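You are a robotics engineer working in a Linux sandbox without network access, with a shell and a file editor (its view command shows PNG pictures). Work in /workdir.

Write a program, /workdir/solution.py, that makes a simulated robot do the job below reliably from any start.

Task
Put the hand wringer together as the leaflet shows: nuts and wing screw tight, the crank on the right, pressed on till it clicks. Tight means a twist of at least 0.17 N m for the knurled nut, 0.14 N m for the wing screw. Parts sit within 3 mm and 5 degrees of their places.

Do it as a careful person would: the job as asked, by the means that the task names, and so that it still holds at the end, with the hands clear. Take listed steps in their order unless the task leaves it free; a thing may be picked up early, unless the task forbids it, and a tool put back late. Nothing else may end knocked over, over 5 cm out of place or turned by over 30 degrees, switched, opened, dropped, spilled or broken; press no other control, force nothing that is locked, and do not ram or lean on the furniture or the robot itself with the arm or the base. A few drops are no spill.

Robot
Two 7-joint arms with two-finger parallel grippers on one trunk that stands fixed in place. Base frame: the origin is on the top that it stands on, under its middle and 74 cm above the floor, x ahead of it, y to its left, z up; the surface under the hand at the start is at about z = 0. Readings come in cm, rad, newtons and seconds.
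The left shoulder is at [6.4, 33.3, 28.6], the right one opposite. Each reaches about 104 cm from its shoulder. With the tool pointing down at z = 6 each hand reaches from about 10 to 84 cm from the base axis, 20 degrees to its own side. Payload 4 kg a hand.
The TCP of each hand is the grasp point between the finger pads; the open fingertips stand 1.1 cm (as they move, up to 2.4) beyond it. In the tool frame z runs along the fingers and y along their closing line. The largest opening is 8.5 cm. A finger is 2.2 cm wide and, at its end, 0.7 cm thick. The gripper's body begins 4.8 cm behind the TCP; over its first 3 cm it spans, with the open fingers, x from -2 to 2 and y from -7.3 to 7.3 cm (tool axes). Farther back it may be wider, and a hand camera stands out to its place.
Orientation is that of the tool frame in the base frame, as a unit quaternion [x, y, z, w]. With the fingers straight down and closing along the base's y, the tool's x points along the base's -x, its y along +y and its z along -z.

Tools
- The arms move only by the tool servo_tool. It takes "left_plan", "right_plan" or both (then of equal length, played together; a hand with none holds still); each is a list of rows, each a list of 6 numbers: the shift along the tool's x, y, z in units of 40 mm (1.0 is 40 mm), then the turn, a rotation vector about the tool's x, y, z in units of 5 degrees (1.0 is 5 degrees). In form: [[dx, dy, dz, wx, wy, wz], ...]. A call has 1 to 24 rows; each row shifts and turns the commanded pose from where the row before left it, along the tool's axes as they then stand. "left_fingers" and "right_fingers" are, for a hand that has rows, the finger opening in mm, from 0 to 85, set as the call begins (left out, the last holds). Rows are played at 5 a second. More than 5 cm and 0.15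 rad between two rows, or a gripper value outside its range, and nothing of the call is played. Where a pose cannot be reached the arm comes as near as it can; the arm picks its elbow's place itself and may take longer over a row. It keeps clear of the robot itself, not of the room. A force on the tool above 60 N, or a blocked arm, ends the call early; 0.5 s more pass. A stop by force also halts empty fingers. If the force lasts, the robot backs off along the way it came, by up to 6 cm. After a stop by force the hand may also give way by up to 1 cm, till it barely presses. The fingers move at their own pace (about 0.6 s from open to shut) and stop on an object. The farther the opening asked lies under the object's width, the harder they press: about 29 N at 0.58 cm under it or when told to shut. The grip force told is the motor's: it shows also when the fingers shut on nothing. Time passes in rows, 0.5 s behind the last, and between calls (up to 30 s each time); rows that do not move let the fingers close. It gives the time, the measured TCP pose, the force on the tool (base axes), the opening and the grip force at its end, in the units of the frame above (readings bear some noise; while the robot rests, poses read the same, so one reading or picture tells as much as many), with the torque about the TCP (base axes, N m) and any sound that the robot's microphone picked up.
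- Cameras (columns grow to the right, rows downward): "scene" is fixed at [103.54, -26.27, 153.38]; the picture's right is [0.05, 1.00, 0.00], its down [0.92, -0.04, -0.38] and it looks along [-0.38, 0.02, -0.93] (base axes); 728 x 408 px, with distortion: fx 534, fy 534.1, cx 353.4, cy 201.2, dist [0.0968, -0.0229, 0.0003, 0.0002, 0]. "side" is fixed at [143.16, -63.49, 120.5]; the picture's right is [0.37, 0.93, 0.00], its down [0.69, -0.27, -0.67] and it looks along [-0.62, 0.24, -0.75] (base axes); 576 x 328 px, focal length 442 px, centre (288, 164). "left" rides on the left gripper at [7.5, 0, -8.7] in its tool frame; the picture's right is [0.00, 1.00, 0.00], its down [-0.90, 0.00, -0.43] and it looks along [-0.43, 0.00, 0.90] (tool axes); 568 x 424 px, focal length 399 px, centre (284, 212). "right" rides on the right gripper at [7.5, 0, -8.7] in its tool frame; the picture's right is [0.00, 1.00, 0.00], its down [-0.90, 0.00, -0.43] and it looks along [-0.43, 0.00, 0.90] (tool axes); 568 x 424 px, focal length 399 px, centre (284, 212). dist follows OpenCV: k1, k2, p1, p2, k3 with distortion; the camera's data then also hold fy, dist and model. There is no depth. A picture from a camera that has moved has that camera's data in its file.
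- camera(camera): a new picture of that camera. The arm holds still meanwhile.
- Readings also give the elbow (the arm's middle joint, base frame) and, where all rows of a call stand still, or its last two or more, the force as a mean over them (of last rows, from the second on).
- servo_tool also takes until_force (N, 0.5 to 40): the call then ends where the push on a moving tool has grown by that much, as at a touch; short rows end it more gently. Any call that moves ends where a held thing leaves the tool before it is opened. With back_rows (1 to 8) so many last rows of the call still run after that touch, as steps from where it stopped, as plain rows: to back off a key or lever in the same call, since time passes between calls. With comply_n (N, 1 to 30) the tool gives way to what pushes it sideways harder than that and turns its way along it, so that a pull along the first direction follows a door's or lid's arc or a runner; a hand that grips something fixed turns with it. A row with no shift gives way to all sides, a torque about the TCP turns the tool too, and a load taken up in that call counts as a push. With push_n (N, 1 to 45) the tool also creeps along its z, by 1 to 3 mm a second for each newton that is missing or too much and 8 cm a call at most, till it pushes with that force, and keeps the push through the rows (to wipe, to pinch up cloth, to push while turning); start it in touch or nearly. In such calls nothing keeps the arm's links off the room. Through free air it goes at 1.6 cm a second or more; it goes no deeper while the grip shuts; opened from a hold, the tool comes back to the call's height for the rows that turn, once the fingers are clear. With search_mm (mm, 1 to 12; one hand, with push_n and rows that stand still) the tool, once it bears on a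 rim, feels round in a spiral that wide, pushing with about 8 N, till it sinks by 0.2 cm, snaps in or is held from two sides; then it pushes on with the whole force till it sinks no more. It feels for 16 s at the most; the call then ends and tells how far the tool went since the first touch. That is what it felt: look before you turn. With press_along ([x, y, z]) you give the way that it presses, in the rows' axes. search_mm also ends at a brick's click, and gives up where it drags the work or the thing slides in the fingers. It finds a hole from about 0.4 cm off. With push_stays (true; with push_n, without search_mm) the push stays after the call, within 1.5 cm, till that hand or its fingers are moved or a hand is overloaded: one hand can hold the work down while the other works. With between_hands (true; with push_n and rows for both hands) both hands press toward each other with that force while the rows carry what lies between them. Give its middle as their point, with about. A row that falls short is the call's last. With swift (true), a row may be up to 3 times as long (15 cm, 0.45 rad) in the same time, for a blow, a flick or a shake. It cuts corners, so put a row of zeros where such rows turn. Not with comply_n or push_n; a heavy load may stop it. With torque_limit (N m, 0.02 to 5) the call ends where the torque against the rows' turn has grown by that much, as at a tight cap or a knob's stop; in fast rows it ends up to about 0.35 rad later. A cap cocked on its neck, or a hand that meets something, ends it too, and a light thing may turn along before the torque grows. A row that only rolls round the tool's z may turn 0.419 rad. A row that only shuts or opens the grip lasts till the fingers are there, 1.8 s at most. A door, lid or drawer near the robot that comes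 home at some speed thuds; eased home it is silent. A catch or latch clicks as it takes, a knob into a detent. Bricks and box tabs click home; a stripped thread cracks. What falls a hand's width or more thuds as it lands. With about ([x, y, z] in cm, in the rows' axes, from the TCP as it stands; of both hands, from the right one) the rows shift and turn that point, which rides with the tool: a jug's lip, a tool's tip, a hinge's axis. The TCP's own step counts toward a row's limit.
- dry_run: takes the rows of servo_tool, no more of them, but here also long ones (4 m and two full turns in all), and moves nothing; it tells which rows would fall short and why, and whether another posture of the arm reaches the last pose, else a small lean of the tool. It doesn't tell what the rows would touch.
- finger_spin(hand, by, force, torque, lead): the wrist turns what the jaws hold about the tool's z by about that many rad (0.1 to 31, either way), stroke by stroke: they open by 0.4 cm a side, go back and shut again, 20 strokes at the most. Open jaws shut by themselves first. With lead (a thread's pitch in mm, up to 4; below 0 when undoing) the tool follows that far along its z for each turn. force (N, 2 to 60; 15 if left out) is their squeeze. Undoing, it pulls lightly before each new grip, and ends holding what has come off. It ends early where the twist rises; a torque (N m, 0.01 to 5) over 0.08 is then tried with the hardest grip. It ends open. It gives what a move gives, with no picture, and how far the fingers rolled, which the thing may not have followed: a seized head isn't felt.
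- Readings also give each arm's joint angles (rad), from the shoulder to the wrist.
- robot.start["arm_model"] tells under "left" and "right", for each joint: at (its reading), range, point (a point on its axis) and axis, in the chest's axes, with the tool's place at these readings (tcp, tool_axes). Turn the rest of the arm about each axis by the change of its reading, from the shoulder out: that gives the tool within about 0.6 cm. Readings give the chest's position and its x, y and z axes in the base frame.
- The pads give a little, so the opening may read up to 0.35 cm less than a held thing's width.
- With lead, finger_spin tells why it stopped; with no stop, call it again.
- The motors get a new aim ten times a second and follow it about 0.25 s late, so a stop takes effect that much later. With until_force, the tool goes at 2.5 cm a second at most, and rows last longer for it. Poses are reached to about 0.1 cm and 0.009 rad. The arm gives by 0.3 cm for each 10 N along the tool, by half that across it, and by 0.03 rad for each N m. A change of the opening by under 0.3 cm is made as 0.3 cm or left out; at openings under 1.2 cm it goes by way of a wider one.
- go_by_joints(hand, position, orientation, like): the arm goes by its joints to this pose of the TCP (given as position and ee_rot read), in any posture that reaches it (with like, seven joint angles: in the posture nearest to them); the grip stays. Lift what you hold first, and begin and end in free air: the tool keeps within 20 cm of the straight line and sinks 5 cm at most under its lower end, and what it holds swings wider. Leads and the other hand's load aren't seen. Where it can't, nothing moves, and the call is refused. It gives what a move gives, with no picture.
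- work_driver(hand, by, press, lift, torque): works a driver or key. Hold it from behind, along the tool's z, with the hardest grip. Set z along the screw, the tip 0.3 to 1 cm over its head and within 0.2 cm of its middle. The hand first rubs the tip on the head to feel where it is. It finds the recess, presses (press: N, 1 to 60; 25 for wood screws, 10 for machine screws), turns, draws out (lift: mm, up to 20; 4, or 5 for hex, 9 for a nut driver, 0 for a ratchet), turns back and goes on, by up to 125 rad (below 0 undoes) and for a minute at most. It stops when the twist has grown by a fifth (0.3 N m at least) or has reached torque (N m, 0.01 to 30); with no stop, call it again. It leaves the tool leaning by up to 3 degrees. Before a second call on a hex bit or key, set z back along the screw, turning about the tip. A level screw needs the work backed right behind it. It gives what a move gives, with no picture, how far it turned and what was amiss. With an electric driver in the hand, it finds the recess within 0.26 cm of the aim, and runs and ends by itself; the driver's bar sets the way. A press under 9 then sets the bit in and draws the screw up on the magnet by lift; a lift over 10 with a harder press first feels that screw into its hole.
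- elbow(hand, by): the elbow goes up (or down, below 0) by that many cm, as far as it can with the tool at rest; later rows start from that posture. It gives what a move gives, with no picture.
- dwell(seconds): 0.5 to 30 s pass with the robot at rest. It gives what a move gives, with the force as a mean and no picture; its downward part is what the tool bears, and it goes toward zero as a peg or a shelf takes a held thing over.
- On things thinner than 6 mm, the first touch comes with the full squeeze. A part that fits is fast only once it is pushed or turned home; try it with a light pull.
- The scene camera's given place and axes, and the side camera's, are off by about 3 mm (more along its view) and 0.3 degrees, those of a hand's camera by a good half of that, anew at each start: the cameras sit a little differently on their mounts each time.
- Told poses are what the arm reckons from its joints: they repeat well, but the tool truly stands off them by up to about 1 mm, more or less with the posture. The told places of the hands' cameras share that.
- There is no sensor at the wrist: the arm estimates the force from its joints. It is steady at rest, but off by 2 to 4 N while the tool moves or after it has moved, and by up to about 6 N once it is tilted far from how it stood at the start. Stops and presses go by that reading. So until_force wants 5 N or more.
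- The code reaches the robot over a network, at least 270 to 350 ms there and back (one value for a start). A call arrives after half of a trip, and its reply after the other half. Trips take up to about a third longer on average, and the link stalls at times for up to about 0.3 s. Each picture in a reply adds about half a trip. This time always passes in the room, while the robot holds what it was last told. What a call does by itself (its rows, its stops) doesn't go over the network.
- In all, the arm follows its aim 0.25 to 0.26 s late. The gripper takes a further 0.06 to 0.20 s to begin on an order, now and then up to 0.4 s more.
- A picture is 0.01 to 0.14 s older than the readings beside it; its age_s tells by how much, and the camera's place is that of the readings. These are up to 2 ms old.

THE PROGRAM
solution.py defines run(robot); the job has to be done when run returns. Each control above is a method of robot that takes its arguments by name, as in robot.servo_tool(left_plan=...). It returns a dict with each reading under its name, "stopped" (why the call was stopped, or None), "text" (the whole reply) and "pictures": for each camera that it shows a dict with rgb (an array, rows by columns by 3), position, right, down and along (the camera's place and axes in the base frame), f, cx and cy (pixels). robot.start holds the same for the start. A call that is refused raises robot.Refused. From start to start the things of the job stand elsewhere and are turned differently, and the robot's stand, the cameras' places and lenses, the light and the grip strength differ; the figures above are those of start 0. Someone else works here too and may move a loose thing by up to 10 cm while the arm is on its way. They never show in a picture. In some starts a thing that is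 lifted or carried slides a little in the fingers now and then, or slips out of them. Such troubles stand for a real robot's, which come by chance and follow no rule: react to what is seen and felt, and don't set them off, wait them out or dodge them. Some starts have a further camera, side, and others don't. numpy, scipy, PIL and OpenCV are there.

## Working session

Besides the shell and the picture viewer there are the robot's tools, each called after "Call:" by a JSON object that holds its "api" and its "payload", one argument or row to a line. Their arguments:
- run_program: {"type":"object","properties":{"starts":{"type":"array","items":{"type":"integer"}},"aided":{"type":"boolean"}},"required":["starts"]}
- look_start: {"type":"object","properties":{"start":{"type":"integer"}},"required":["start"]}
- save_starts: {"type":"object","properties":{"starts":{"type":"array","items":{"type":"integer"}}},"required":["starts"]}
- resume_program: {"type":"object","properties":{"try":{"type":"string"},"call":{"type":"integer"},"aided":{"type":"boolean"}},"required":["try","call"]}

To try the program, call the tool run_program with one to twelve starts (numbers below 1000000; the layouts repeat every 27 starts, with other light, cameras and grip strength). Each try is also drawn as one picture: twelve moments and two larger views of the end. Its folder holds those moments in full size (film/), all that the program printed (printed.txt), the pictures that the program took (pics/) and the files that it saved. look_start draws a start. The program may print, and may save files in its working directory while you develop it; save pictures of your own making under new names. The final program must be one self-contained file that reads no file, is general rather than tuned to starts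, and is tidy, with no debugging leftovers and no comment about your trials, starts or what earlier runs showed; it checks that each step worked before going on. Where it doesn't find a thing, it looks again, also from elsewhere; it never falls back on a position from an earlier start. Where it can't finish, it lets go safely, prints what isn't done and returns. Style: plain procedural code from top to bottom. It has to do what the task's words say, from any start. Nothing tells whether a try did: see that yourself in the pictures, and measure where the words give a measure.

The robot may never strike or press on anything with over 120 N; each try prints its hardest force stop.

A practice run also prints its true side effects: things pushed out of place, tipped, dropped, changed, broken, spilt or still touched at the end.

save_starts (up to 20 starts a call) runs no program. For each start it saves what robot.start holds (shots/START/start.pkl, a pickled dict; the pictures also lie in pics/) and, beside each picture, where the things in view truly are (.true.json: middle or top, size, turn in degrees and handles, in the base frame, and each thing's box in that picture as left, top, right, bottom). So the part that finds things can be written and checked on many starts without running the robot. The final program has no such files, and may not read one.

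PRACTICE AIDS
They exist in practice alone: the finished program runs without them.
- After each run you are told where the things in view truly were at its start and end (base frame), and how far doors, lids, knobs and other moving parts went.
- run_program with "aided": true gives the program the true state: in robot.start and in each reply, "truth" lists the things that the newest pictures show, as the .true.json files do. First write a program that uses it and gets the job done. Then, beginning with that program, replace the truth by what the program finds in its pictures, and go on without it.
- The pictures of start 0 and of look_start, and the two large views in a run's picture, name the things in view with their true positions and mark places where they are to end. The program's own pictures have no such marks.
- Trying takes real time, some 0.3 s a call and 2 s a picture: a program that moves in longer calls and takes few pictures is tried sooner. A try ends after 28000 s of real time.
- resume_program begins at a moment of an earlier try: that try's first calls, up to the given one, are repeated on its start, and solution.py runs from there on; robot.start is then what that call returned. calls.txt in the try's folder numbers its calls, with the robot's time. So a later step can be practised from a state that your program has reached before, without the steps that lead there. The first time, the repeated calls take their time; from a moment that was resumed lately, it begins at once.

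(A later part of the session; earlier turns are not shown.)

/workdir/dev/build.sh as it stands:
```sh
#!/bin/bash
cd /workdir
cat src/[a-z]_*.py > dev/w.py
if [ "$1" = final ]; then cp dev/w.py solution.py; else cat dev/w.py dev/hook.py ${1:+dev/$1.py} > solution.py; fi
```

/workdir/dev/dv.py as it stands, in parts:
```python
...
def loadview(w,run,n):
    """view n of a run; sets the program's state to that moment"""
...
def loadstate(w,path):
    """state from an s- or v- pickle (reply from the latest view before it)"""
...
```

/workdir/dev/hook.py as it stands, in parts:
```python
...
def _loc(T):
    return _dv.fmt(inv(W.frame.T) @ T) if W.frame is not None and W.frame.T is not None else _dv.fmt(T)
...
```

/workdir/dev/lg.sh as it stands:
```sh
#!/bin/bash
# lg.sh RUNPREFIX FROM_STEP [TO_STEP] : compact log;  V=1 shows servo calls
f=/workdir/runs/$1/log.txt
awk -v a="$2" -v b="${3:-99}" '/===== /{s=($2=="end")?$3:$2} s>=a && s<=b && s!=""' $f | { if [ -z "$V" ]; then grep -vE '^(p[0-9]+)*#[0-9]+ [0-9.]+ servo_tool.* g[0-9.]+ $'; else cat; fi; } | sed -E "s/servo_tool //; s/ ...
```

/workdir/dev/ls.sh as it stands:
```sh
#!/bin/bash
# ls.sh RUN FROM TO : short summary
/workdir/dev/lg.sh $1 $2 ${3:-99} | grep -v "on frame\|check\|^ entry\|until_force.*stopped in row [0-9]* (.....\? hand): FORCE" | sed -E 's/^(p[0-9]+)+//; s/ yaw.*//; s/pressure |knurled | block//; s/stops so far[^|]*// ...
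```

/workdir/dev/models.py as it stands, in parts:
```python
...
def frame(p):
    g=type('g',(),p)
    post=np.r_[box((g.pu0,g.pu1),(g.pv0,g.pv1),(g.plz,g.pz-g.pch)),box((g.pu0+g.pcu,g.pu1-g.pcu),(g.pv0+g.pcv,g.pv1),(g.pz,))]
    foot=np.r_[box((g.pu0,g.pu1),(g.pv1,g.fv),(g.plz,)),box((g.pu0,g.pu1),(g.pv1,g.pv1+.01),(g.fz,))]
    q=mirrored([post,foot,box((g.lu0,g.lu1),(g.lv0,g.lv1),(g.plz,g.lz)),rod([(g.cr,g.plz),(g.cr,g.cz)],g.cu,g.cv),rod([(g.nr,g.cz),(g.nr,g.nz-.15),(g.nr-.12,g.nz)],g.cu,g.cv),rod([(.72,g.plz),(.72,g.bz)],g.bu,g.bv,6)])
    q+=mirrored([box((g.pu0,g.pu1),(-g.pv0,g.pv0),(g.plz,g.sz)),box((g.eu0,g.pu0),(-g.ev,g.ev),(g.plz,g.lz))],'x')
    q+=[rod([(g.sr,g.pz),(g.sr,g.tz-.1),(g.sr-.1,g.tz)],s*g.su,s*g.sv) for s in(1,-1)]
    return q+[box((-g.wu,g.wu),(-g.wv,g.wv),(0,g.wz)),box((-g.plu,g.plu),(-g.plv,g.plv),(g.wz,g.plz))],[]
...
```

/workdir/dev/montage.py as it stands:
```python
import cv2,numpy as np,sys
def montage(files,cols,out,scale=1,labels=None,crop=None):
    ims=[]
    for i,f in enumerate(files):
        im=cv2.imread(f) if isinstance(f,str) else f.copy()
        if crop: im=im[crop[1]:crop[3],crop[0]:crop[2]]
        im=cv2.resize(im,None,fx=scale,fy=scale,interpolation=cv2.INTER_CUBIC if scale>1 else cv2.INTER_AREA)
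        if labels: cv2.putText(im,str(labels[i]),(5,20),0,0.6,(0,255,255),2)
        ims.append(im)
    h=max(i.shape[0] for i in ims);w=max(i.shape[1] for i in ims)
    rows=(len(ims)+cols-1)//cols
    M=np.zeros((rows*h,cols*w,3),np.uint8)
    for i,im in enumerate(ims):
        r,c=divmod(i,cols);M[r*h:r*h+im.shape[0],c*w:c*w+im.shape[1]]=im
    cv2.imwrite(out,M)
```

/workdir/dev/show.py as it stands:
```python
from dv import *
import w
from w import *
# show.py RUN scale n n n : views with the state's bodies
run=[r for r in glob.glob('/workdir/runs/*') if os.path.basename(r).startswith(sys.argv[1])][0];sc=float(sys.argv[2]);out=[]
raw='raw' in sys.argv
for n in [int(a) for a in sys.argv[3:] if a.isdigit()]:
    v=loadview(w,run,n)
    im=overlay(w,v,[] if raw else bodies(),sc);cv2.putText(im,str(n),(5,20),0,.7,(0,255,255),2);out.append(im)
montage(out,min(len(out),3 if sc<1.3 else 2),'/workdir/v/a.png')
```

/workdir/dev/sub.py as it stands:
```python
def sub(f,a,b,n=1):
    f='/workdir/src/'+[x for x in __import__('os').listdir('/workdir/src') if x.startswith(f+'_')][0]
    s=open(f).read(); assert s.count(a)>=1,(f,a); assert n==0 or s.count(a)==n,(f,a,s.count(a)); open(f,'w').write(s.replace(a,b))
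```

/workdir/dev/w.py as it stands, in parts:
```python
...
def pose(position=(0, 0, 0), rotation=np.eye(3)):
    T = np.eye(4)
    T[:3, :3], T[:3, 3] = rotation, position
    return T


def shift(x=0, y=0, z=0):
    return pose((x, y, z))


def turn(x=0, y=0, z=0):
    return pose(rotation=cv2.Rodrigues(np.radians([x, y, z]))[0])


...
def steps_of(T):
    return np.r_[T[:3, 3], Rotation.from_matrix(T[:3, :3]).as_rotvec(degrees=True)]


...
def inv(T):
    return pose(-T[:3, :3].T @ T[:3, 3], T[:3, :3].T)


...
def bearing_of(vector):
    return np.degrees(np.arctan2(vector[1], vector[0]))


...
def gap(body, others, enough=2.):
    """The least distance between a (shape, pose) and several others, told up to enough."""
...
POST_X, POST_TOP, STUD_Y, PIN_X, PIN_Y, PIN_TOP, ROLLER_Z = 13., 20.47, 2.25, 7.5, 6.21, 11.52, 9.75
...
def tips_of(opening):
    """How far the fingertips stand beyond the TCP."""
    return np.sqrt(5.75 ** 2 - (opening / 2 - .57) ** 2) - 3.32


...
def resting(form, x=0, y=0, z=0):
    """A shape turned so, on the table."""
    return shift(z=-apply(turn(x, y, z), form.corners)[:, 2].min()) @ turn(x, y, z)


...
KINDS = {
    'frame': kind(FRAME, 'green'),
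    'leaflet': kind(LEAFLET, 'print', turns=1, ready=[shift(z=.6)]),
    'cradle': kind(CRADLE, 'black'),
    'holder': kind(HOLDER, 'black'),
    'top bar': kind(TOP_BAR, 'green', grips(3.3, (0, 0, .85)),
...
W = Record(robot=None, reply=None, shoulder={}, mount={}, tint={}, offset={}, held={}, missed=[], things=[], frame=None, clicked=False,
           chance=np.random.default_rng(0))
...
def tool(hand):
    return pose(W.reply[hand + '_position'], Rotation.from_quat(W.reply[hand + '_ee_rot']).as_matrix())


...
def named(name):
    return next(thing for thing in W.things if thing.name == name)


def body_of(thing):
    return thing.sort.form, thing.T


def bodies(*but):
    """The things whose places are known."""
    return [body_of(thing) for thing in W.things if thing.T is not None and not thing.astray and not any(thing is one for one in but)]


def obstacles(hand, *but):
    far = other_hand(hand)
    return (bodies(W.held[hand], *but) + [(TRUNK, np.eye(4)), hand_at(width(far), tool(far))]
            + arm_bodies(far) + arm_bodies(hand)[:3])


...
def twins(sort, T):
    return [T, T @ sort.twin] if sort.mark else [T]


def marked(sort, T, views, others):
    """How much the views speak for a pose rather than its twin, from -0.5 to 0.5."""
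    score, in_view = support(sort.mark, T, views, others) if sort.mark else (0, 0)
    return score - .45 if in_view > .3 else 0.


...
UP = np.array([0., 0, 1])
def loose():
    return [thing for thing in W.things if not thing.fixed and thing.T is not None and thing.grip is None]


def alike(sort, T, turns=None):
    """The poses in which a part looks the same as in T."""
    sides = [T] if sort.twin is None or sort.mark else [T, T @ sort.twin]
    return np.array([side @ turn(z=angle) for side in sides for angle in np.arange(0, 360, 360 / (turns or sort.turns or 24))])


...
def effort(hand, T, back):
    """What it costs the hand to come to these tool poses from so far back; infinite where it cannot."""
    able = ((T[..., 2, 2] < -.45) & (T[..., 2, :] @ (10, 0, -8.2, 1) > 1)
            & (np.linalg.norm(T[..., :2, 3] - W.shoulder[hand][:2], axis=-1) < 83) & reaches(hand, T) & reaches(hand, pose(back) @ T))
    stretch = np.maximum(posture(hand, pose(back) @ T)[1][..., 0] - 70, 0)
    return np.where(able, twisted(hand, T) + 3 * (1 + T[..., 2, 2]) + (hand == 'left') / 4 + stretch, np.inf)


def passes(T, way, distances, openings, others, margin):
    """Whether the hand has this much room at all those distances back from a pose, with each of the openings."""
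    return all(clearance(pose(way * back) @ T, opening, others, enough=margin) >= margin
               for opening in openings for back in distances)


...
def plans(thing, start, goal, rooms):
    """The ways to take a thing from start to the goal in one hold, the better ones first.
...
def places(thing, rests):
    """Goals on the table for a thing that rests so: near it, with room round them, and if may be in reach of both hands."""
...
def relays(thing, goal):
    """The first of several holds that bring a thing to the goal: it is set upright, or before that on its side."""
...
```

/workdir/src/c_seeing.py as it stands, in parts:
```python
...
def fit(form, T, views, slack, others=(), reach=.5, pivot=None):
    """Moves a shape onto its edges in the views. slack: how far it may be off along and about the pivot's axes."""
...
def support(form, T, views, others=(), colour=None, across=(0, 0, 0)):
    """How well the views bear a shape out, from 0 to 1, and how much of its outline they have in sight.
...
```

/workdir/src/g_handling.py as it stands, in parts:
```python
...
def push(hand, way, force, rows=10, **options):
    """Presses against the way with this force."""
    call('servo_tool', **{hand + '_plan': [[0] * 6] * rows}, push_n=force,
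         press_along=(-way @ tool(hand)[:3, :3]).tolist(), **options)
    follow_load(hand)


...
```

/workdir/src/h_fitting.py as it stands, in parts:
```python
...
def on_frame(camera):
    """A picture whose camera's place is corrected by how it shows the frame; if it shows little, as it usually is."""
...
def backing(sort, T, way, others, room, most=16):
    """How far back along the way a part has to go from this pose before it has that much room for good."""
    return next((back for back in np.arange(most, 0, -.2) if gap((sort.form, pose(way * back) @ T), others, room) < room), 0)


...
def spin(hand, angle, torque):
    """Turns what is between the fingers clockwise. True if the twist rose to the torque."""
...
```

```bash
cd /workdir; dev/build.sh x_a; cd dev; cat > t_tmp.py <<'E'
from dv import *; import w; from w import *
loadstate(w,'/workdir/runs/034_start38/s9.pkl')
name='pressure bar'; seat=W.frame.T@shift(z=17.76); sort=KINDS[name]; way=UP
for t in W.things: print(t.name, t.fixed, t.askew, w._loc(t.T)) if t.name in ('spring','pressure block','pressure bar','short roller') else 0
built = [body_of(thing) for thing in W.things if thing.fixed]
entry = backing(sort, seat, way, built, .3) + .6
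hover = max(entry, backing(sort, seat, way, built, .9) + .3, (PIN_TOP + 1 - seat[2, 3]) * way[2])
goal=Record(poses=alike(sort, seat), way=way, hover=hover, drop=0, seat=True)
th=named(name); W.missed=[]
print(entry,hover)
print('plans',[(p.hand,p.hold.cost) for p in itertools.islice(plans(th,th.T,goal,{}),3)])
print('relays',[(p.hand,p.hold.cost,w._loc(p.target)) for p in itertools.islice(relays(th,goal),3)])
for pl in itertools.islice(places(th, sort.rests),60):
    print(w._loc(pl.poses[0]), any(plans(th,pl.poses[0],goal,{})), [p.hand for p in itertools.islice(plans(th,th.T,pl,{}),1)])
E
python3 t_tmp.py
```

```text
short roller True False [-0.03 -0.08 13.44] [-0.01 -0.23  0.01]
pressure bar False True [  3.39 -24.14   0.08] [-4.81  0.05  5.93]
pressure block True False [13.01  0.04 13.81] [   0.05   -0.12 -179.25]
pressure block True False [-12.99   0.06  13.79] [-0.02 -0.15  0.54]
spring True False [-12.97   0.02  15.57] [  0.13  -0.01 165.01]
spring True False [12.91  0.07 15.58] [  0.03   0.11 179.99]
3.2000000000000477 6.100000000000036
plans []
relays []
[ 41. -18.   0.] [0. 0. 0.] True []
[38. -0.  0.] [  0.   0. 135.] False []
[-4. 18. -0.] [0. 0. 0.] False []
```

```bash
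cd /workdir; cd dev; python3 - <<'E'
from sub import sub
sub('e', """        thing.T = max(twins(sort, T), key=lambda T: marked(sort, T, views, others))
        thing.astray, thing.askew = False, True
""", """        T = max(twins(sort, T), key=lambda T: marked(sort, T, views, others))
        thing.astray, thing.askew = False, not sort.long or T[2, 2] < .985 or gap((sort.form, T), others) < .4
        thing.T = T if thing.askew else shift(*T[:2, 3]) @ turn(z=bearing_of(T[:, 0])) @ sort.rests[0]
""")
sub('g', """    rests = thing.sort.rests, [resting(thing.sort.form, *steps_of(as_held)[3:])]
    anywhere = (T for some in rests for place in places(thing, some) for T in place.poses)
""", """    leaning = [[resting(thing.sort.form, *steps_of(as_held)[3:] * share)] for share in (.65, 1)[not thing.sort.long:]]
    anywhere = (T for rests in [thing.sort.rests] + leaning for place in places(thing, rests) for T in place.poses)
""")
E
cd ..; dev/ls.sh 034_start55 15 16 | grep -v elbow | head -40; for s in 1045 1055 47 48 49 50 51 52 54 55; do echo "$s: $(awk '/=====/{s=$2} /MISHAP/{sub(/.*MISHAP /,""); printf "%s %s; ", s, $0}' runs/034_start$s/log.txt | sed 's/the fingers//g; s/14  have lost what they were turning; //' | cut -c1-400)"; done
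```

```text
===== 15 -1 call 575 clock 1728.0 cpu 169 wall 2431
plan feed board right 0.0 [-26.25 5.21 2.29] [-180. 0.03 179.8 ]
 stop 0.0 short -0.1 [-0.02 -0.05 -0.12] err 0.08 0.1 TRUE feed board [0.12 -6.67 12.78] off [0.06 0.04 -0.01] tilt 21
 sits feed board 0.98 0.83 short 0.61 [-0. -6.24 10.17] [-0.09 -0.05 0.05]
===== 16 1 call 601 clock 1771.6 cpu 172 wall 2479
plan feed board right 0.0 [-31.49 -2.9 2.29] [-179.99 0.03 178.48]
#615 1801.4 {right: 5} [-5.03 12.38 11.3 ] [-158.67 0.02 179.91] F[0.8, -0.7, 2.4] w4.52 g0.0 stopped in row 5 (right hand): the held thing left the t
MISHAP the feed board has slipped out of the fingers
 guesses feed board 15 [(0.97, [-3.5, 13.2, 0.5]), (0.77, [-3.4, 13.2, 1.3]), (0.53, [-5.7, 9.5, 5.3]), (0.62, [-5.0, 9.1, 6.8]), (0.17, [-4.8, 11.6, 
 inspect feed board 3 askew 0.87 0.99 [-3.47 13.2 0.04] [-0.07 -0.04 14.88] level 0.86 [-3.48 13.2 -0. ] [0. -0.04 14.89]
none feed board
rescue feed board right 5.2 1.87
 in hand 1 0.35 0.98 [-0.05 0.18 -7.79]
 put down [38. -3. -0.] [0. 0. 135.] 0.24
 inspect feed board 3 askew 1.0 1.0 [37.98 -3.06 0.01] [-0.07 -0. 134.62] level 1.0 [37.99 -3.07 0. ] [0.01 -0.01 -45.4 ]
plan feed board right 1.0 [38.2 -3.28 2.28] [-179.99 11.99 -45.39]
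 in hand 2 0.56 0.75 [0.53 0.58 0.5 ]
 stop 0.0 short 0.04 [-0. -0.08 0.07] err 0.5 0.13 0.08 TRUE feed board [0.47 6.84 13.18] off [0.44 0.09 0.37] tilt 159
 sits feed board 0.51 0.93 short 0.65 [0.08 6.14 10.11] [0.42 -0.33 -179.95]
 sits feed board 0.39 0.98 short 0.6 [0.07 6.14 10.13] [0.47 -0.4 -179.96]
 sits feed board 0.37 0.97 short 0.67 [0.13 6.14 10.09] [0.61 -0.11 -179.94]
 sits feed board 0.0 0.0 short 0.0 [0. 6.21 10.14] [0. 0. 180.]
 sits feed board 0.46 0.98 short 0.72 [0.07 6.27 10.14] [-0.08 0.02 -179.63]
 sits feed board 0.46 0.99 short 0.74 [-0.09 6.24 10.17] [-0.19 -0.15 -179.78]
MISHAP the feed board does not sit in its place
 guesses feed board 15 [(0.3, [2.6, 13.7, 0.5]), (0.6, [1.3, 11.1, 7.5]), (0.68, [0.4, 5.7, 12.2])]
 inspect feed board 3 askew 0.88 1.0 [0.39 6.2 11.56] [-0.46 -0.1 -179.93] level 0.0 False
none feed board
 inspect feed board 3 askew 0.49 1.0 [-1.07 10.87 9.87] [-72.02 18.38 -171.79] level 0.26 [1.79 11.14 -0.02] [0.01 -0.02 -0.16]
 guesses feed board 15 [(0.99, [2.9, 16.0, 0.5]), (0.5, [2.7, 15.2, 3.5]), (0.57, [3.7, 12.2, 10.8]), (0.71, [3.5, 12.3, 9.2]), (0.2, [-0.3, 9.7, 12.0
 inspect feed board 3 askew 0.91 1.0 [2.87 15.99 0.02] [0.04 0.1 1.5 ] level 0.91 [2.87 15.99 -0.01] [0.01 -0.01 1.52]
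plan feed board right 1.0 [2.56 15.98 2.27] [179.99 12.01 -178.48]
 in hand 1 0.2 0.76 [0.07 0.35 -0.13]
 stop 0.0 short -0.04 [-0.08 0.15 -0.1 ] err 0.16 0.06 TRUE feed board [-0.03 6.77 12.78] off [-0.04 0.06 -0.02] tilt 21
 sits feed board 0.94 0.9 short 0.57 [-0.04 6.18 10.16] [-0.08 -0.01 0. ]
1045: 9 something has been moved near the pressure bar; 12 the knurled nut has slipped out of ; 17 the crank has slipped out of ; 
1055: 7  did not close on the spring; 11 the top bar has slipped out of ; 
47: 2 the bearing block does not sit in its place; 9 the pressure bar has slipped out of ; 11  met something over the top bar; 11 something has been moved near the top bar; 
48: 
49: 7 the spring has slipped out of ; 9 something has been moved near the pressure bar; 9  did not close on the pressure bar; 13 the knurled nut has slipped out of ; 
50: 1  did not close on the bearing block; 2 the bearing block does not sit in its place; 
51: 2 the bearing block does not sit in its place; 7  did not close on the spring; 
52: 1  did not close on the bearing block; 2 the bearing block does not sit in its place; 7 the spring has slipped out of ; 12 the knurled nut has slipped out of ; 16 the feed board has slipped out of ; 
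54: 
55: 2 the bearing block does not sit in its place; 16 the feed board has slipped out of ; 16 the feed board does not sit in its place; 
```

```bash
cd /workdir; grep -n "in hand 2 0.56 0.75" -B14 -A12 runs/034_start55/log.txt | sed -E "s/servo_tool //; s/'//g; s/ +/ /g" | cut -c1-150
```

```text
896-#702 1974.9 {right_plan: 4} [ 4.55 12.33 14.75] [-158.5 11.13 -175.46] F[0.0, -0.5, -0.1] w5.2 g22.8 
897-p703 TRUE feed board [ 4.78 11.72 13.08] off [-0.08 0.01 -0.05] tilt 159 yaw 135.0
898- in hand 1 0.96 0.96 [ 0.03 0.01 -0. ]
899-#704 1979.5 {right_plan: 16, until_force: 9} [-0.3 7.54 14.55] [-158.67 11.21 -175.57] F[-0.6, -0.3, 0.6] w5.2 g22.7 
900-#706 1985.9 {left_plan: 24, left_fingers: 85.0} [ 19.63 -14.74 32.79] [-150.25 5.44 104.47] F[-0.5, 0.4, 0.0] w8.52 g0.1 
901-#707 1988.9 {left_plan: 11, left_fingers: 85.0} [19.79 4.34 30.51] [-144.65 25.56 62.76] F[-0.2, 2.0, 1.7] w8.52 g0.1 
902-#708 1990.5 elbow {hand: left, by: 30} [19.77 4.28 30.56] [-144.63 25.53 62.88] F[-1.1, 0.7, 0.2] w8.52 g0.1 left hand out of reach, approached as
903-#709 1991.9 {left_plan: 3, left_fingers: 85.0} [20.5 8.28 30.35] [-145.03 29.96 54.52] F[-0.2, 1.2, 1.6] w8.52 g0.1 
904-#710 1993.0 elbow {hand: left, by: 30} [20.49 8.24 30.36] [-144.87 29.96 54.57] F[-0.2, 1.2, 1.4] w8.52 g0.0 left hand out of reach, approached as
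905- entry 1.2 hover 1.5 [right, left]
906-p711 TRUE feed board [-0.03 6.77 12.68] off [-0.01 -0.15 -0.23] tilt 159 yaw 135.0
907- on frame right [0. 0.] [ 0.02 -0. 0.02 -0.05 0.12 -0.08]
908-p712 TRUE feed board [-0.03 6.77 12.68] off [-0.01 -0.15 -0.23] tilt 159 yaw 135.0
909- on frame left [0.72 0.28] [-0.02 0.07 0.03 0.05 -0.06 -0.09]
910: in hand 2 0.56 0.75 [0.53 0.58 0.5 ]
911- error [-0.44 0.17 0.79 -0. 0.29 -0.1 ] 0.5
912-#713 1996.5 {right_plan: 3} [ 0.15 7.58 15.37] [-158.52 11.14 -175.57] F[0.2, -1.0, 2.4] w5.2 g23.1 
913-#714 1997.6 {right_plan: 1, until_force: 7} [ 0.16 7.63 15.04] [-158.57 11.99 -175.56] F[0.3, -0.7, 2.7] w5.2 g23.0 
914-p715 TRUE feed board [ 0.47 6.84 13.08] off [0.4 0.08 0.31] tilt 159 yaw 135.0
915- on frame right [0.75 0. ] [ 0.02 -0. 0.02 -0.05 0.12 -0.08]
916-p716 TRUE feed board [ 0.47 6.84 13.18] off [0.4 0.08 0.41] tilt 159 yaw 135.0
917- on frame left [0.76 0.27] [-0.01 0.09 0.04 0.05 -0.06 -0.12]
918- in hand 2 0.75 0.75 [0.02 0. 0.05]
919- error [ 0.03 0.08 -0. 0.11 -0.44 0.18] 0.13
920-#717 2000.6 {right_plan: 3} [ 0.17 7.61 15.08] [-158.56 11.25 -175.55] F[0.8, 0.2, 2.2] w5.2 g22.5 
921-p718 TRUE feed board [ 0.47 6.84 13.18] off [0.44 0.09 0.37] tilt 159 yaw 135.0
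922- on frame right [0.4 0. ] [ 0.02 -0. 0.02 -0.05 0.12 -0.08]
```

```bash
cd /workdir; python3 dev/show.py 034_start55 1 711 712 715 716
```

```text
(no output)
```

View /workdir/v/a.png

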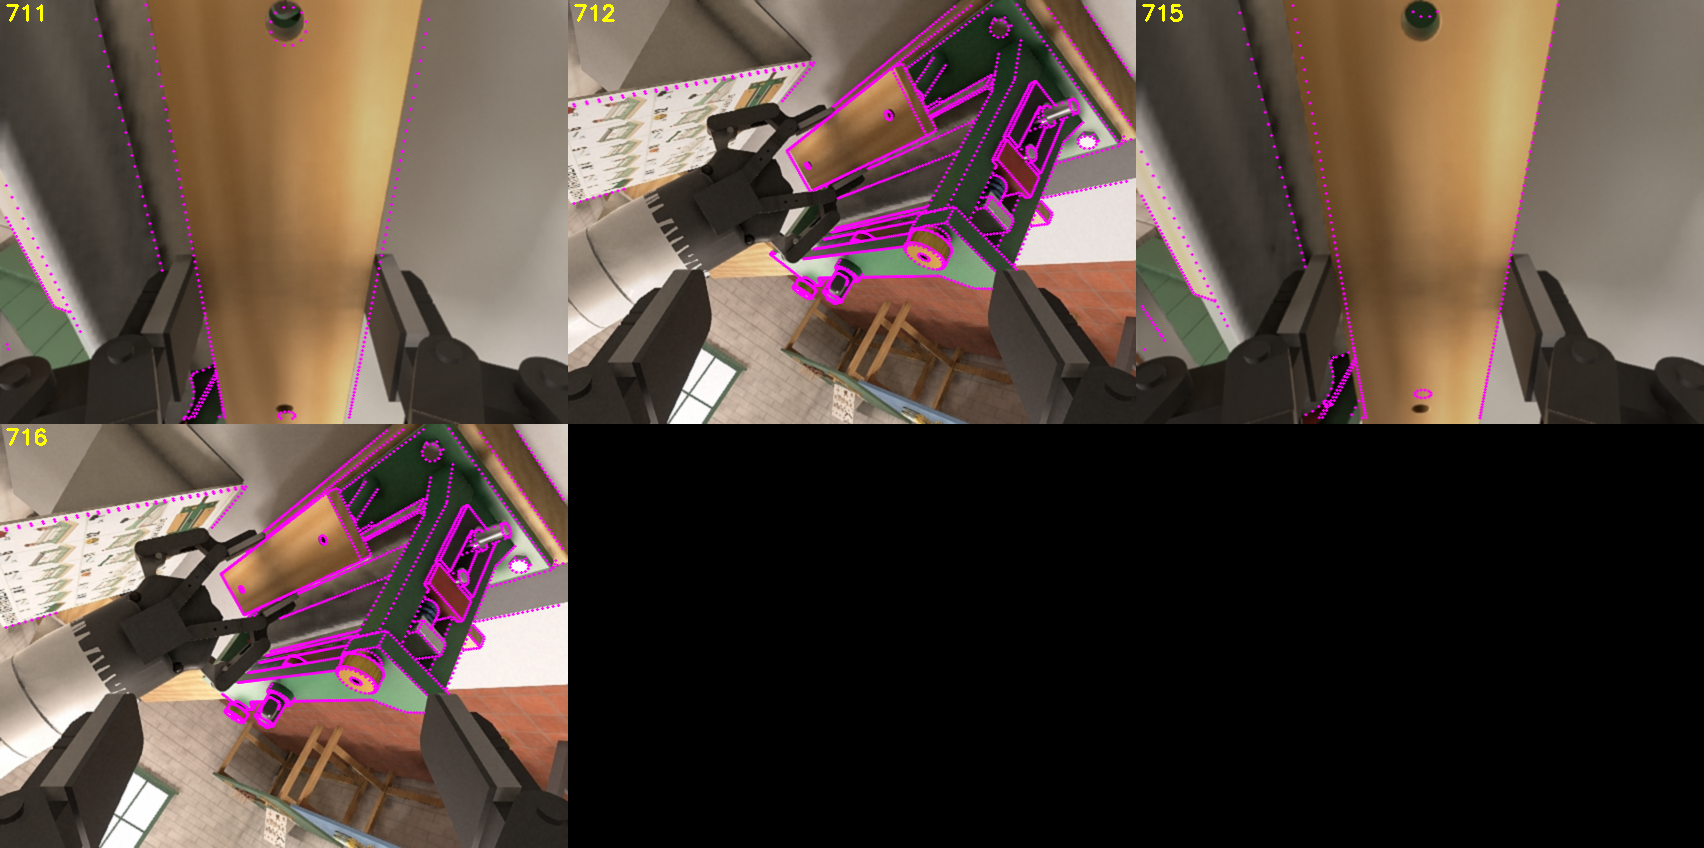

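```bash
cd /workdir; cat dev/t_aim2.py; ls -la /tmp/aim.pkl; sed -n 1,42p dev/dv.py | cut -c1-200
```

```text
from dv import *
import w
from w import *
cache=pickle.load(open('/tmp/aim.pkl','rb'));res={}
only_=sys.argv[1:] 
for run,i,name,h,ep in cache:
    if only_ and not any(o in name for o in only_): continue
    grip=None;errs=[];sc=[]
    for n,vs,true in ep:
        loadstate(w,f'{run}/v{n:03d}.pkl');w.log=lambda *a:None;th=W.things[i]
        for v in vs: v.image=v.image.astype(np.float32)
        if grip is not None: th.grip=grip
        sc.append(in_hand(h,vs,vs[0].offset@tool(h)));grip=th.grip
        errs.append(W.frame.T[:3,:3].T@(true-apply(vs[0].offset@tool(h)@grip,th.sort.form.middle)))
        for v in vs: v.image=None
    res.setdefault(name,[]).append((os.path.basename(run),n,np.array(errs),sc))
for name,r in res.items():
    e=np.concatenate([x[2] for x in r]);m=np.median(e,0)
    print(name,len(e),'median',m,'rms',np.sqrt(((e-m)**2).mean(0)),'max',np.abs(e-m).max(0),'score',np.percentile(np.concatenate([x[3] for x in r]),[0,10,50]))
    for x in r:
        if np.abs(x[2]-m).max()>.19: print('   ',x[0],x[1],x[2].round(2).tolist(),np.round(x[3],2))
-rw-r--r-- 1 agent agent 670658338 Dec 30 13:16 /tmp/aim.pkl
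import sys; sys.path.insert(0,'/workdir/dev')
import numpy as np, cv2, pickle, glob, time, os
from montage import montage
np.set_printoptions(precision=2,suppress=True,linewidth=190)
def overlay(w,view,items,scale=2,others=(),labels=None):
    im=cv2.resize(np.clip(view.image[:,:,::-1],0,255).astype(np.uint8),None,fx=scale,fy=scale,interpolation=cv2.INTER_CUBIC)
    for k,(sh,T) in enumerate(items):
        idx=w.outline(view,sh,T,[o for o in list(items)+list(others) if o[1] is not T])
        uv=w.project(view,w.apply(T,sh.points[idx]))
        for u in uv:
            cv2.circle(im,tuple(((u+.5)*scale*8-4).astype(int)),7,(255,0,255),-1,cv2.LINE_AA,3)
        if labels and len(uv): cv2.putText(im,labels[k],tuple((uv.mean(0)*scale).astype(int)),0,.45,(255,0,0),1)
    return im
def fmt(T):
    from scipy.spatial.transform import Rotation as R
    return f"{T[:3,3]} {R.from_matrix(T[:3,:3]).as_euler('xyz',degrees=True)}"
import json
def loadshot(path):
    d=json.load(open(path.replace('.png','.json')))
    d={k:(np.array(v,float) if isinstance(v,list) else v) for k,v in d.items()}
    d['rgb']=cv2.imread(path)[:,:,::-1].copy()
    return d
def loadview(w,run,n):
    """view n of a run; sets the program's state to that moment"""
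    run=glob.glob(f'/workdir/runs/{run:03d}_*')[0] if isinstance(run,int) else run
    p=pickle.load(open(f'{run}/v{n:03d}.pkl','rb'));s=p['state'];W=w.W
    for k in ('shoulder','mount','model','lens'): setattr(W,k,s[k])
    for k,x in s['extra'].items(): setattr(W,k,x)
    W.things=[w.Record(sort=w.KINDS[t['name']],**{'askew':False,'origins':[],'astray':False,**t}) for t in s['things']]
    W.held={h:None if i is None else W.things[i] for h,i in s['held'].items()}
    W.frame=next((t for t in W.things if t.name=='frame'),None)
    W.reply=p['reply'];shot=dict(p['shot'])
    cands=[f for f in sorted(glob.glob(f"{run}/pics/*_{p['camera']}.json")) if np.allclose(json.load(open(f))['position'],shot['position'],atol=1e-6)]
    order=[m for m in views_of(run) if m<=n and (lambda q:q['camera']==p['camera'] and np.allclose(q['shot']['position'],shot['position'],atol=1e-6))(pickle.load(open(f'{run}/v{m:03d}.pkl','rb')))] if
    cands=[c for c in cands if '/000_' not in c] or cands
    shot['rgb']=cv2.imread(cands[min(len(order),len(cands))-1].replace('.json','.png'))[:,:,::-1].copy()
    old=W.robot;W.robot=w.Record(camera=lambda camera:dict(pictures={camera:shot}))
    v=w.picture(p['camera']);W.robot=old;v.n=n
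    return v
def views_of(run):
    run=glob.glob(f'/workdir/runs/{run:03d}_*')[0] if isinstance(run,int) else run
    return sorted(int(os.path.basename(f)[1:-4]) for f in glob.glob(f'{run}/v[0-9]*.pkl'))
```

```bash
cd /workdir; dev/build.sh x_a; cd dev; cat > t_tmp.py <<'E'
from dv import *; import w; from w import *
run='/workdir/runs/034_start55'
def onf(n):
    v=loadview(w,run,n); p=w.picture; w.picture=lambda c:v; w.log=lambda *a:None; w._loc=fmt
    r=w.on_frame(v.camera); w.picture=p; return r
vs=[onf(711),onf(712)]
thing=W.held['right']; form=thing.sort.form; others=bodies(thing); tool_pose=vs[0].offset@tool('right')
pivot=tool_pose @ shift(z=tips_of(thing.width) - .6)
for x, z, angle in [(0, 0, 0)] + list(itertools.product((-.5, .5), (0, .6), (-30 / form.radius, 30 / form.radius)))+[(0,.3,0),(0,.6,0)]:
    T = pivot @ shift(x, 0, z) @ turn(y=angle) @ inv(pivot) @ tool_pose @ thing.grip
    out=[]
    for reach in (.6, .25):
        T = fit(form, T, vs, (.3, 0, .3, 0, 5, 0), others, reach, pivot)
    print((x,z,round(angle,1)), np.round([support(form,T,vs,others)[0],support(form,T,vs,others,across=pivot[:3,0])[0]],2), steps_of(inv(pivot) @ T @ inv(tool_pose @ thing.grip) @ pivot)[[0,2,4]])
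E
python3 t_tmp.py
```

```text
(0, 0, 0) [0.7  0.56] [ 0.05  0.54 -1.44]
(-0.5, 0, np.float64(-2.9)) [0.58 0.49] [-0.25  0.46 -2.45]
(-0.5, 0, np.float64(2.9)) [0.7  0.56] [ 0.05  0.54 -1.45]
(-0.5, 0.6, np.float64(-2.9)) [0.71 0.58] [ 0.05  0.54 -1.45]
(-0.5, 0.6, np.float64(2.9)) [0.61 0.29] [-0.59  0.8  -0.01]
(0.5, 0, np.float64(-2.9)) [0.52 0.2 ] [ 0.45  0.31 -2.55]
(0.5, 0, np.float64(2.9)) [0.51 0.2 ] [ 0.45  0.31 -2.54]
(0.5, 0.6, np.float64(-2.9)) [0.51 0.2 ] [ 0.45  0.31 -2.55]
(0.5, 0.6, np.float64(2.9)) [0.75 0.77] [0.53 0.58 0.5 ]
(0, 0.3, 0) [0.7  0.56] [ 0.05  0.54 -1.44]
(0, 0.6, 0) [0.7  0.56] [ 0.05  0.54 -1.44]
```

```bash
cd /workdir; cat src/a_geometry.py
```

```text
"""Puts the hand wringer together as its leaflet shows.

Lengths are in cm and angles in degrees; a pose is a 4 x 4 matrix in the robot's base frame.
The wringer's own axes: x to its right (the crank's end), y to its back, z up from the table.
"""
import itertools
import re
from contextlib import suppress
from functools import lru_cache
from types import SimpleNamespace as Record

import cv2
import numpy as np
from scipy.spatial import ConvexHull
from scipy.spatial.transform import Rotation


class Stuck(Exception):
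    """A step that cannot be done."""


class Mishap(Exception):
    """Something went otherwise than planned; the step can be tried again."""


# ---------------------------------------------------------------- poses

def unit(vectors):
    vectors = np.asarray(vectors, float)
    return vectors / (np.linalg.norm(vectors, axis=-1, keepdims=True) + 1e-12)


def pose(position=(0, 0, 0), rotation=np.eye(3)):
    T = np.eye(4)
    T[:3, :3], T[:3, 3] = rotation, position
    return T


def shift(x=0, y=0, z=0):
    return pose((x, y, z))


def turn(x=0, y=0, z=0):
    return pose(rotation=cv2.Rodrigues(np.radians([x, y, z]))[0])


def twist(step):
    """The pose made of a shift and a rotation vector; steps_of undoes it."""
    return shift(*step[:3]) @ turn(*step[3:])


def steps_of(T):
    return np.r_[T[:3, 3], Rotation.from_matrix(T[:3, :3]).as_rotvec(degrees=True)]


def dot(a, b):
    return (a * b).sum(-1, keepdims=True)


def inv(T):
    return pose(-T[:3, :3].T @ T[:3, 3], T[:3, :3].T)


def apply(T, points):
    return np.asarray(points, float) @ T[:3, :3].T + T[:3, 3]


def apart(A, B):
    """Distance and angle between two poses."""
    step = steps_of(inv(A) @ B)
    return np.linalg.norm(step[:3]), np.linalg.norm(step[3:])


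def bearing_of(vector):
    return np.degrees(np.arctan2(vector[1], vector[0]))


def aligned(axis):
    """The shortest turn that brings z onto the axis."""
    normal = np.cross((0, 0, 1), unit(axis))
    return turn(*unit(normal + (1e-9, 0, 0)) * np.degrees(np.arccos(np.clip(unit(axis)[2], -1, 1))))


DOWN = turn(x=180)


# ---------------------------------------------------------------- shapes: unions of convex solids

def box(xs, ys, zs):
    return np.array(list(itertools.product(xs, ys, zs)), float)


def rod(profile, x=0, y=0, sides=24):
    """An upright round solid from its (radius, height) pairs."""
    angles = (np.arange(sides) + .5) * 2 * np.pi / sides
    return np.concatenate([np.c_[x + r * np.cos(angles), y + r * np.sin(angles), np.full(sides, z)]
                           for r, z in profile])


def along_x(corners):
    return corners[:, [2, 0, 1]]


def mirrored(solids, axes='xy'):
    for axis in axes:
        solids = solids + [corners * np.where(np.arange(3) == 'xy'.index(axis), -1, 1) for corners in solids]
    return solids


def depth_in(planes, points):
    """How far the points lie outside a solid; below 0 inside."""
    return (points @ planes[:, :3].T + planes[:, 3]).max(1)


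def shape(solids, holes=(), spacing=.25):
    """The solids' planes, and points along their outer edges. holes: (x, y, z, radius), underneath if z is 0."""
    planes, edges = [], []
    for corners in solids:
        hull = ConvexHull(corners)
        planes.append(np.unique(hull.equations.round(5), axis=0))
        normals = hull.equations[:, :3]
        for face, neighbours in enumerate(hull.neighbors):
            for k, other in enumerate(neighbours):
                if other > face and normals[face] @ normals[other] < .9995:
                    a, b = corners[np.delete(hull.simplices[face], k)]
                    count = max(1, round(np.linalg.norm(b - a) / spacing))
                    edges += [(a + (b - a) * (i + .5) / count, unit(b - a), normals[face], normals[other])
                              for i in range(count)]
    points, tangents, ones, others = np.array(edges).transpose(1, 0, 2)
    cosine = (ones * others).sum(1)
    outer = np.ones(len(points), bool)
    for one, other in ((ones, others), (others, ones)):
        onward = unit(one - cosine[:, None] * other)
        for probe in (points + .03 * onward - .004 * other, points + .03 * one):
            for solid in planes:
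                outer &= depth_in(solid, probe) > 0
    edges = list(np.array(edges)[outer])
    for x, y, z, radius in holes:
        face = (0, 0, 1 if z else -1)
        edges += [(spoke * radius + (x, y, z), np.cross(spoke, face), face, face) for spoke in rod([(1, 0)], sides=12)]
    points, tangents, ones, others = np.array(edges).transpose(1, 0, 2)
    cosine = (ones * others).sum(1)
    corners = np.concatenate(solids)
    low, high = corners.min(0), corners.max(0)
    inner = np.random.default_rng(0).uniform(low, high, (12000, 3))
    inner = inner[np.min([depth_in(solid, inner) for solid in planes], 0) < -.05][:80]
    return Record(planes=planes, bounds=np.array([(s.min(0), s.max(0)) for s in solids]), corners=corners,
                  middle=(low + high) / 2, radius=np.linalg.norm(high - low) / 2, low=low, high=high,
                  points=points, tangents=tangents, ones=ones, others=others, inner=inner,
                  sharp=(cosine < .8) | (cosine > .9999))


def only(form, keep):
    """A shape with just some of its edge points."""
    return Record(**{**vars(form), **{name: getattr(form, name)[keep] for name in ('points', 'tangents', 'ones', 'others', 'sharp')}})


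def gap(body, others, enough=2.):
    """The least distance between a (shape, pose) and several others, told up to enough."""
    least = enough
    for other in others:
        if np.linalg.norm(apply(body[1], body[0].middle) - apply(other[1], other[0].middle)) \
                > body[0].radius + other[0].radius + least:
            continue
        for (one, A), (two, B) in ((body, other), (other, body)):
            points = apply(inv(B) @ A, one.points)
            points = points[((points > two.low - least) & (points < two.high + least)).all(1)]
            if len(points):
                close = ((points.max(0) > two.bounds[:, 0] - least) & (points.min(0) < two.bounds[:, 1] + least))
                for k in np.flatnonzero(close.all(1)):
                    least = min(least, depth_in(two.planes[k], points).min())
    return least


def overlap(body, others):
    """The share of a body that lies inside others."""
    inside = np.zeros(len(body[0].inner), bool)
    for form, T in others:
        points = apply(inv(T) @ body[1], body[0].inner)
        for planes in form.planes if ((points > form.low) & (points < form.high)).all(1).any() else ():
            inside |= depth_in(planes, points) < 0
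    return inside.mean()


def hidden(points, eye, bodies):
    """Which points the bodies hide from the eye."""
    covered = np.zeros(len(points), bool)
    for form, T in bodies:
        starts, end = apply(inv(T), points), apply(inv(T), eye)
        lengths = np.linalg.norm(end - starts, axis=1)
        rays = (end - starts) / lengths[:, None]
        middles = form.bounds.mean(1) - end
        radii = np.linalg.norm(np.ptp(form.bounds, axis=1), axis=1) / 2
        near = (middles ** 2).sum(1) - (rays @ middles.T) ** 2 < radii ** 2
        for k in np.flatnonzero(near.any(0)):
            planes, some = form.planes[k], np.flatnonzero(near[:, k] & ~covered)
            slope = rays[some] @ planes[:, :3].T
            cut = -(starts[some] @ planes[:, :3].T + planes[:, 3] + .01) / np.where(slope == 0, 1e-9, slope)
            enters = np.where(slope < 0, cut, .08).max(1, initial=.08)
            covered[some] = enters < np.minimum(np.where(slope >= 0, cut, np.inf).min(1), lengths[some])
    return covered
```

```bash
cd /workdir; cd dev; python3 - <<'E'
from sub import sub
sub('h', "spin(hand, 1700, .08)", "spin(hand, 1700, .07)")
E
cd ..; dev/build.sh x_a; cd dev; cat > t_tmp.py <<'E'
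from dv import *; import w; from w import *
run='/workdir/runs/034_start53'
loadstate(w,run+'/v1084.pkl')
hand='right'; thing=W.held[hand]
as_held = turn(z=-bearing_of(thing.T[:, 0])) @ pose(rotation=thing.T[:3, :3])
leaning = [[resting(thing.sort.form, *steps_of(as_held)[3:] * share)] for share in (.65, 1)[not thing.sort.long:]]
for rests in [thing.sort.rests]+leaning:
    n=0;ok=[]
    for place in places(thing,rests):
        for target in place.poses:
            n+=1
            goal, hover = target @ inv(thing.grip), max(3, backing(thing.sort, target, UP, bodies(thing), .4, 5) + 1)
            if (effort(hand, goal, hover * UP) < np.inf and gap((thing.sort.form, target), [body_of(one) for one in loose()]) > .1
                and passes(goal, UP, (.2, 2), (thing.width + 1.2, thing.width), obstacles(hand), .1)): ok.append(w._loc(target))
    print(n,len(ok),ok[:3])
E
python3 t_tmp.py
```

```text
18 0 []
34 7 ['[40.53 -6.    2.27] [58.78 -0.3  90.08]', '[40.67 -6.33  2.27] [ 58.78  -0.3  135.08]', '[34.53  0.    2.27] [58.78 -0.3  90.08]']
44 15 ['[40.45 -6.    2.69] [90.42 -0.44 90.  ]', '[40.61 -6.39  2.69] [ 90.42  -0.44 135.  ]', '[41.55 -6.    2.69] [ 90.42  -0.44 -90.  ]']
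```

```bash
cd /workdir; cat > dev/build.sh <<'E'
#!/bin/bash
cd /workdir
cat src/[a-z]_*.py > dev/w.py
if [ "$1" = final ]; then grep -vE '^\s*(log|_truth)\(' dev/w.py > solution.py; else cat dev/w.py dev/hook.py ${1:+dev/$1.py} > solution.py; fi
E
dev/build.sh final; python3 -c "import ast;ast.parse(open('solution.py').read())"; grep -nE "\b(_loc|_dv|_truth)\b|[^.]log\(" solution.py; python3 -m pyflakes solution.py 2>&1 | head; awk 'length>130' solution.py | wc -l
echo '{"resume":"034_start53/s16.pkl"}' > dev/cfg.json; dev/build.sh x_a
```

```text
python3.13: No module named pyflakes
4
```

Call:
{"api": "resume_program", "payload": {
  "try": "034_start53",
  "call": 924,
  "aided": true
}}

```text
start 53: the program ran to its end; ended at 2971 s after 275 calls; force stops 0; side effects: none; picture: runs/035_start53/film.png
truly, at the start (base frame, cm): drip pan middle [28.0, 9.9, 0.8], turned 132.0 degrees; bearing block middle [20.1, -34.8, 2.8], turned 107.0 degrees; bearing block middle [15.5, -31.1, 2.8], turned 134.0 degrees; long roller middle [67.3, -40.2, 2.2], turned -135.0 degrees; short roller middle [42.6, -15.4, 2.2], turned -135.0 degrees; pressure block middle [15.9, -22.6, 1.5], turned 129.0 degrees; pressure block middle [20.0, -10.2, 1.5], turned 135.0 degrees; coil spring middle [12.6, -6.5, 1.1], turned 155.0 degrees; coil spring middle [8.1, 0.0, 1.1], turned 155.0 degrees; pressure bar middle [57.1, -16.8, 0.8], turned 139.0 degrees; thrust pad middle [24.0, -21.9, 0.5], turned 123.0 degrees; top bar middle [79.7, -38.0, 1.0], turned 133.0 degrees; feed board middle [61.5, -46.4, 0.6], turned 145.0 degrees; feed board middle [61.2, -60.5, 0.6], turned 139.0 degrees; knurled nut middle [2.3, -20.2, 0.8], turned 134.0 degrees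; knurled nut middle [18.4, 8.6, 0.8], turned 156.0 degrees
truly, at the end (base frame, cm):
```

```bash
cd /workdir; dev/lg.sh 035_start53 16 | grep -E "=====|MISHAP|inspect|rescue|none|relay|plan|sits|stop |put down|END|CRASH|heard" | sed -E 's/^(p[0-9]+)+//' | cut -c1-150; tail -25 runs/035_start53/log.txt | cut -c1-200 | grep -E "END|CRASH|Error"
```

```text
===== 16 1 call 924 clock 2419.3 cpu 3 wall 2131
none feed board
 inspect feed board 3 askew 0.96 1.0 [-3.28 -8.23 2.55] [91.13 0.11 0.52] level 0.0 False
none feed board
 inspect feed board 3 askew 0.94 1.0 [-6.49 -9.14 2.5 ] [90.04 0.05 0.3 ] level 0.0 False
none feed board
 inspect feed board 3 askew 0.96 1.0 [-9.84 -8.31 2.55] [90.24 0.01 0.11] level 0.0 False
none feed board
 inspect feed board 3 askew 0.95 1.0 [-12.05 -8.61 2.62] [94. 0.17 0.17] level 0.0 False
none feed board
 inspect feed board 3 askew 0.97 1.0 [-15.35 -9.67 2.56] [90.1 -0.01 -0.29] level 0.0 False
MISHAP the feed board cannot be taken up
 inspect feed board 3 askew 0.94 1.0 [-15.34 -9.7 2.55] [89.43 0.1 -0.3 ] level 0.0 False
none feed board
rescue feed board right 1.1 -0.98
 put down [40.53 -6. 2.22] [58.21 0.05 89.99] 0.22
 inspect feed board 3 askew 0.97 1.0 [40.1 -6.12 -0.11] [-0.19 0.03 89.98] level 0.97 [40.1 -6.12 -0.05] [-0.04 -0.02 -90.01]
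plan feed board right 0.0 [40.1 -6.12 2.26] [179.96 -0.02 -90.01]
 stop 0.0 short -0.04 [-0.01 0.12 -0.08]
 sits feed board 0.95 0.91 short 0.52 [0.04 6.3 10.14] [-0.03 0.1 -179.99]
===== 17 call 1106 clock 2811.4 cpu 92 wall 2566
plan crank left 2.17 [29.89 -9.04 3.01] [179.96 -14.03 -90.3 ]
 stop 0.0 short -0.08 [-0.08 0.01 -0.05]
#1177 2934.8 {right: 10, push_n: 15, press_along: [-0.7078569513069445, -0.029580731276257106, 0.705736152413634]} [19.72 0.36 10.74] [179.32 44.45 1.
===== end 18 call 1192
```

View /workdir/runs/035_start53/film.png

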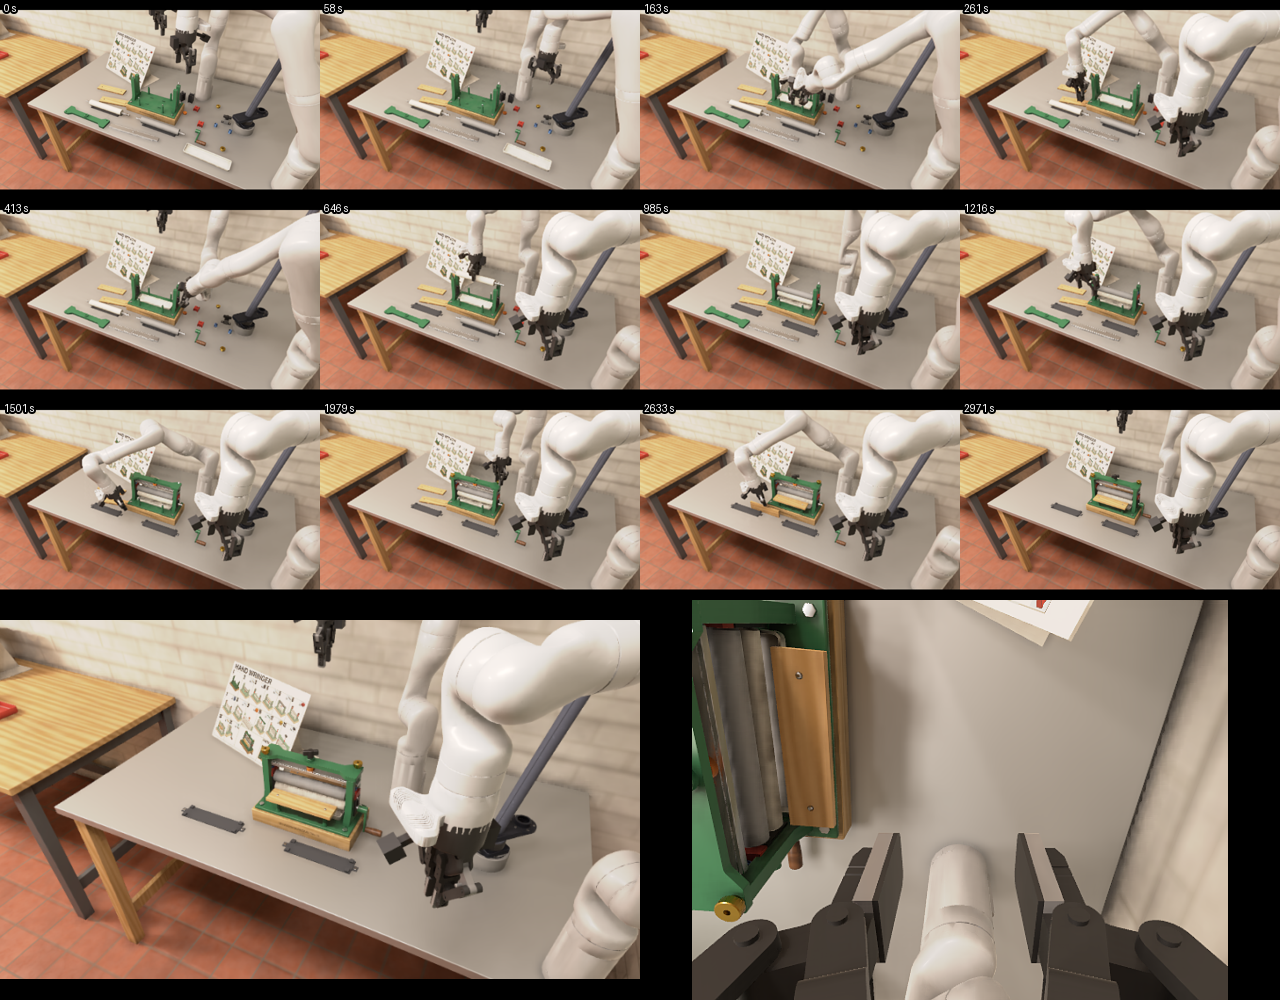

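```bash
cd /workdir; echo '{}' > dev/cfg.json; dev/build.sh final; cat > dev/lint.py <<'E'
import ast,collections,re
src=open('/workdir/solution.py').read(); tree=ast.parse(src)
loads=collections.Counter(n.id for n in ast.walk(tree) if isinstance(n,ast.Name) and isinstance(n.ctx,ast.Load))
for n in tree.body:
    names=[n.name] if isinstance(n,(ast.FunctionDef,ast.ClassDef)) else [x.id for t in getattr(n,'targets',[]) for x in ast.walk(t) if isinstance(x,ast.Name)] if isinstance(n,ast.Assign) else [a.asname or a.name for a in n.names] if isinstance(n,(ast.Import,ast.ImportFrom)) else []
    for x in names:
        if not loads[x] and x!='run': print('unused global',x)
for f in ast.walk(tree):
    if isinstance(f,ast.FunctionDef):
        st={n.id for n in ast.walk(f) if isinstance(n,ast.Name) and isinstance(n.ctx,ast.Store)}|{a.arg for a in f.args.args}
        ld={n.id for n in ast.walk(f) if isinstance(n,ast.Name) and isinstance(n.ctx,ast.Load)}
        for x in st-ld-{'_'}: print('unused in',f.name,x)
at=collections.Counter(n.attr for n in ast.walk(tree) if isinstance(n,ast.Attribute) and isinstance(n.ctx,ast.Load))
for n in ast.walk(tree):
    if isinstance(n,ast.Attribute) and isinstance(n.ctx,ast.Store) and not at[n.attr]: print('unused attr',n.attr)
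    if isinstance(n,ast.Call) and getattr(n.func,'id','')=='Record':
        for k in n.keywords:
            if k.arg and not at[k.arg]: print('unused field',k.arg)
for i,l in enumerate(src.split('\n'),1):
    if len(l)>130: print('long',i,len(l),l[:60])
E
python3 dev/lint.py; wc -l solution.py; grep -n "#" solution.py | grep -v -- "-----"
```

```text
unused in reaches wrist
long 155 134     return Record(**{**vars(form), **{name: getattr(form, na
long 712 135 W = Record(robot=None, reply=None, shoulder={}, mount={}, ti
long 755 134     return [body_of(thing) for thing in W.things if thing.T 
long 1321 134             & (np.linalg.norm(T[..., :2, 3] - W.shoulder[han
1970 solution.py
396:# hue from and to (degrees), least and most saturation, least and most brightness (the table's is 1)
711:# What the program knows: the last reply, where the cameras sit, what the hands hold, and the things.
```

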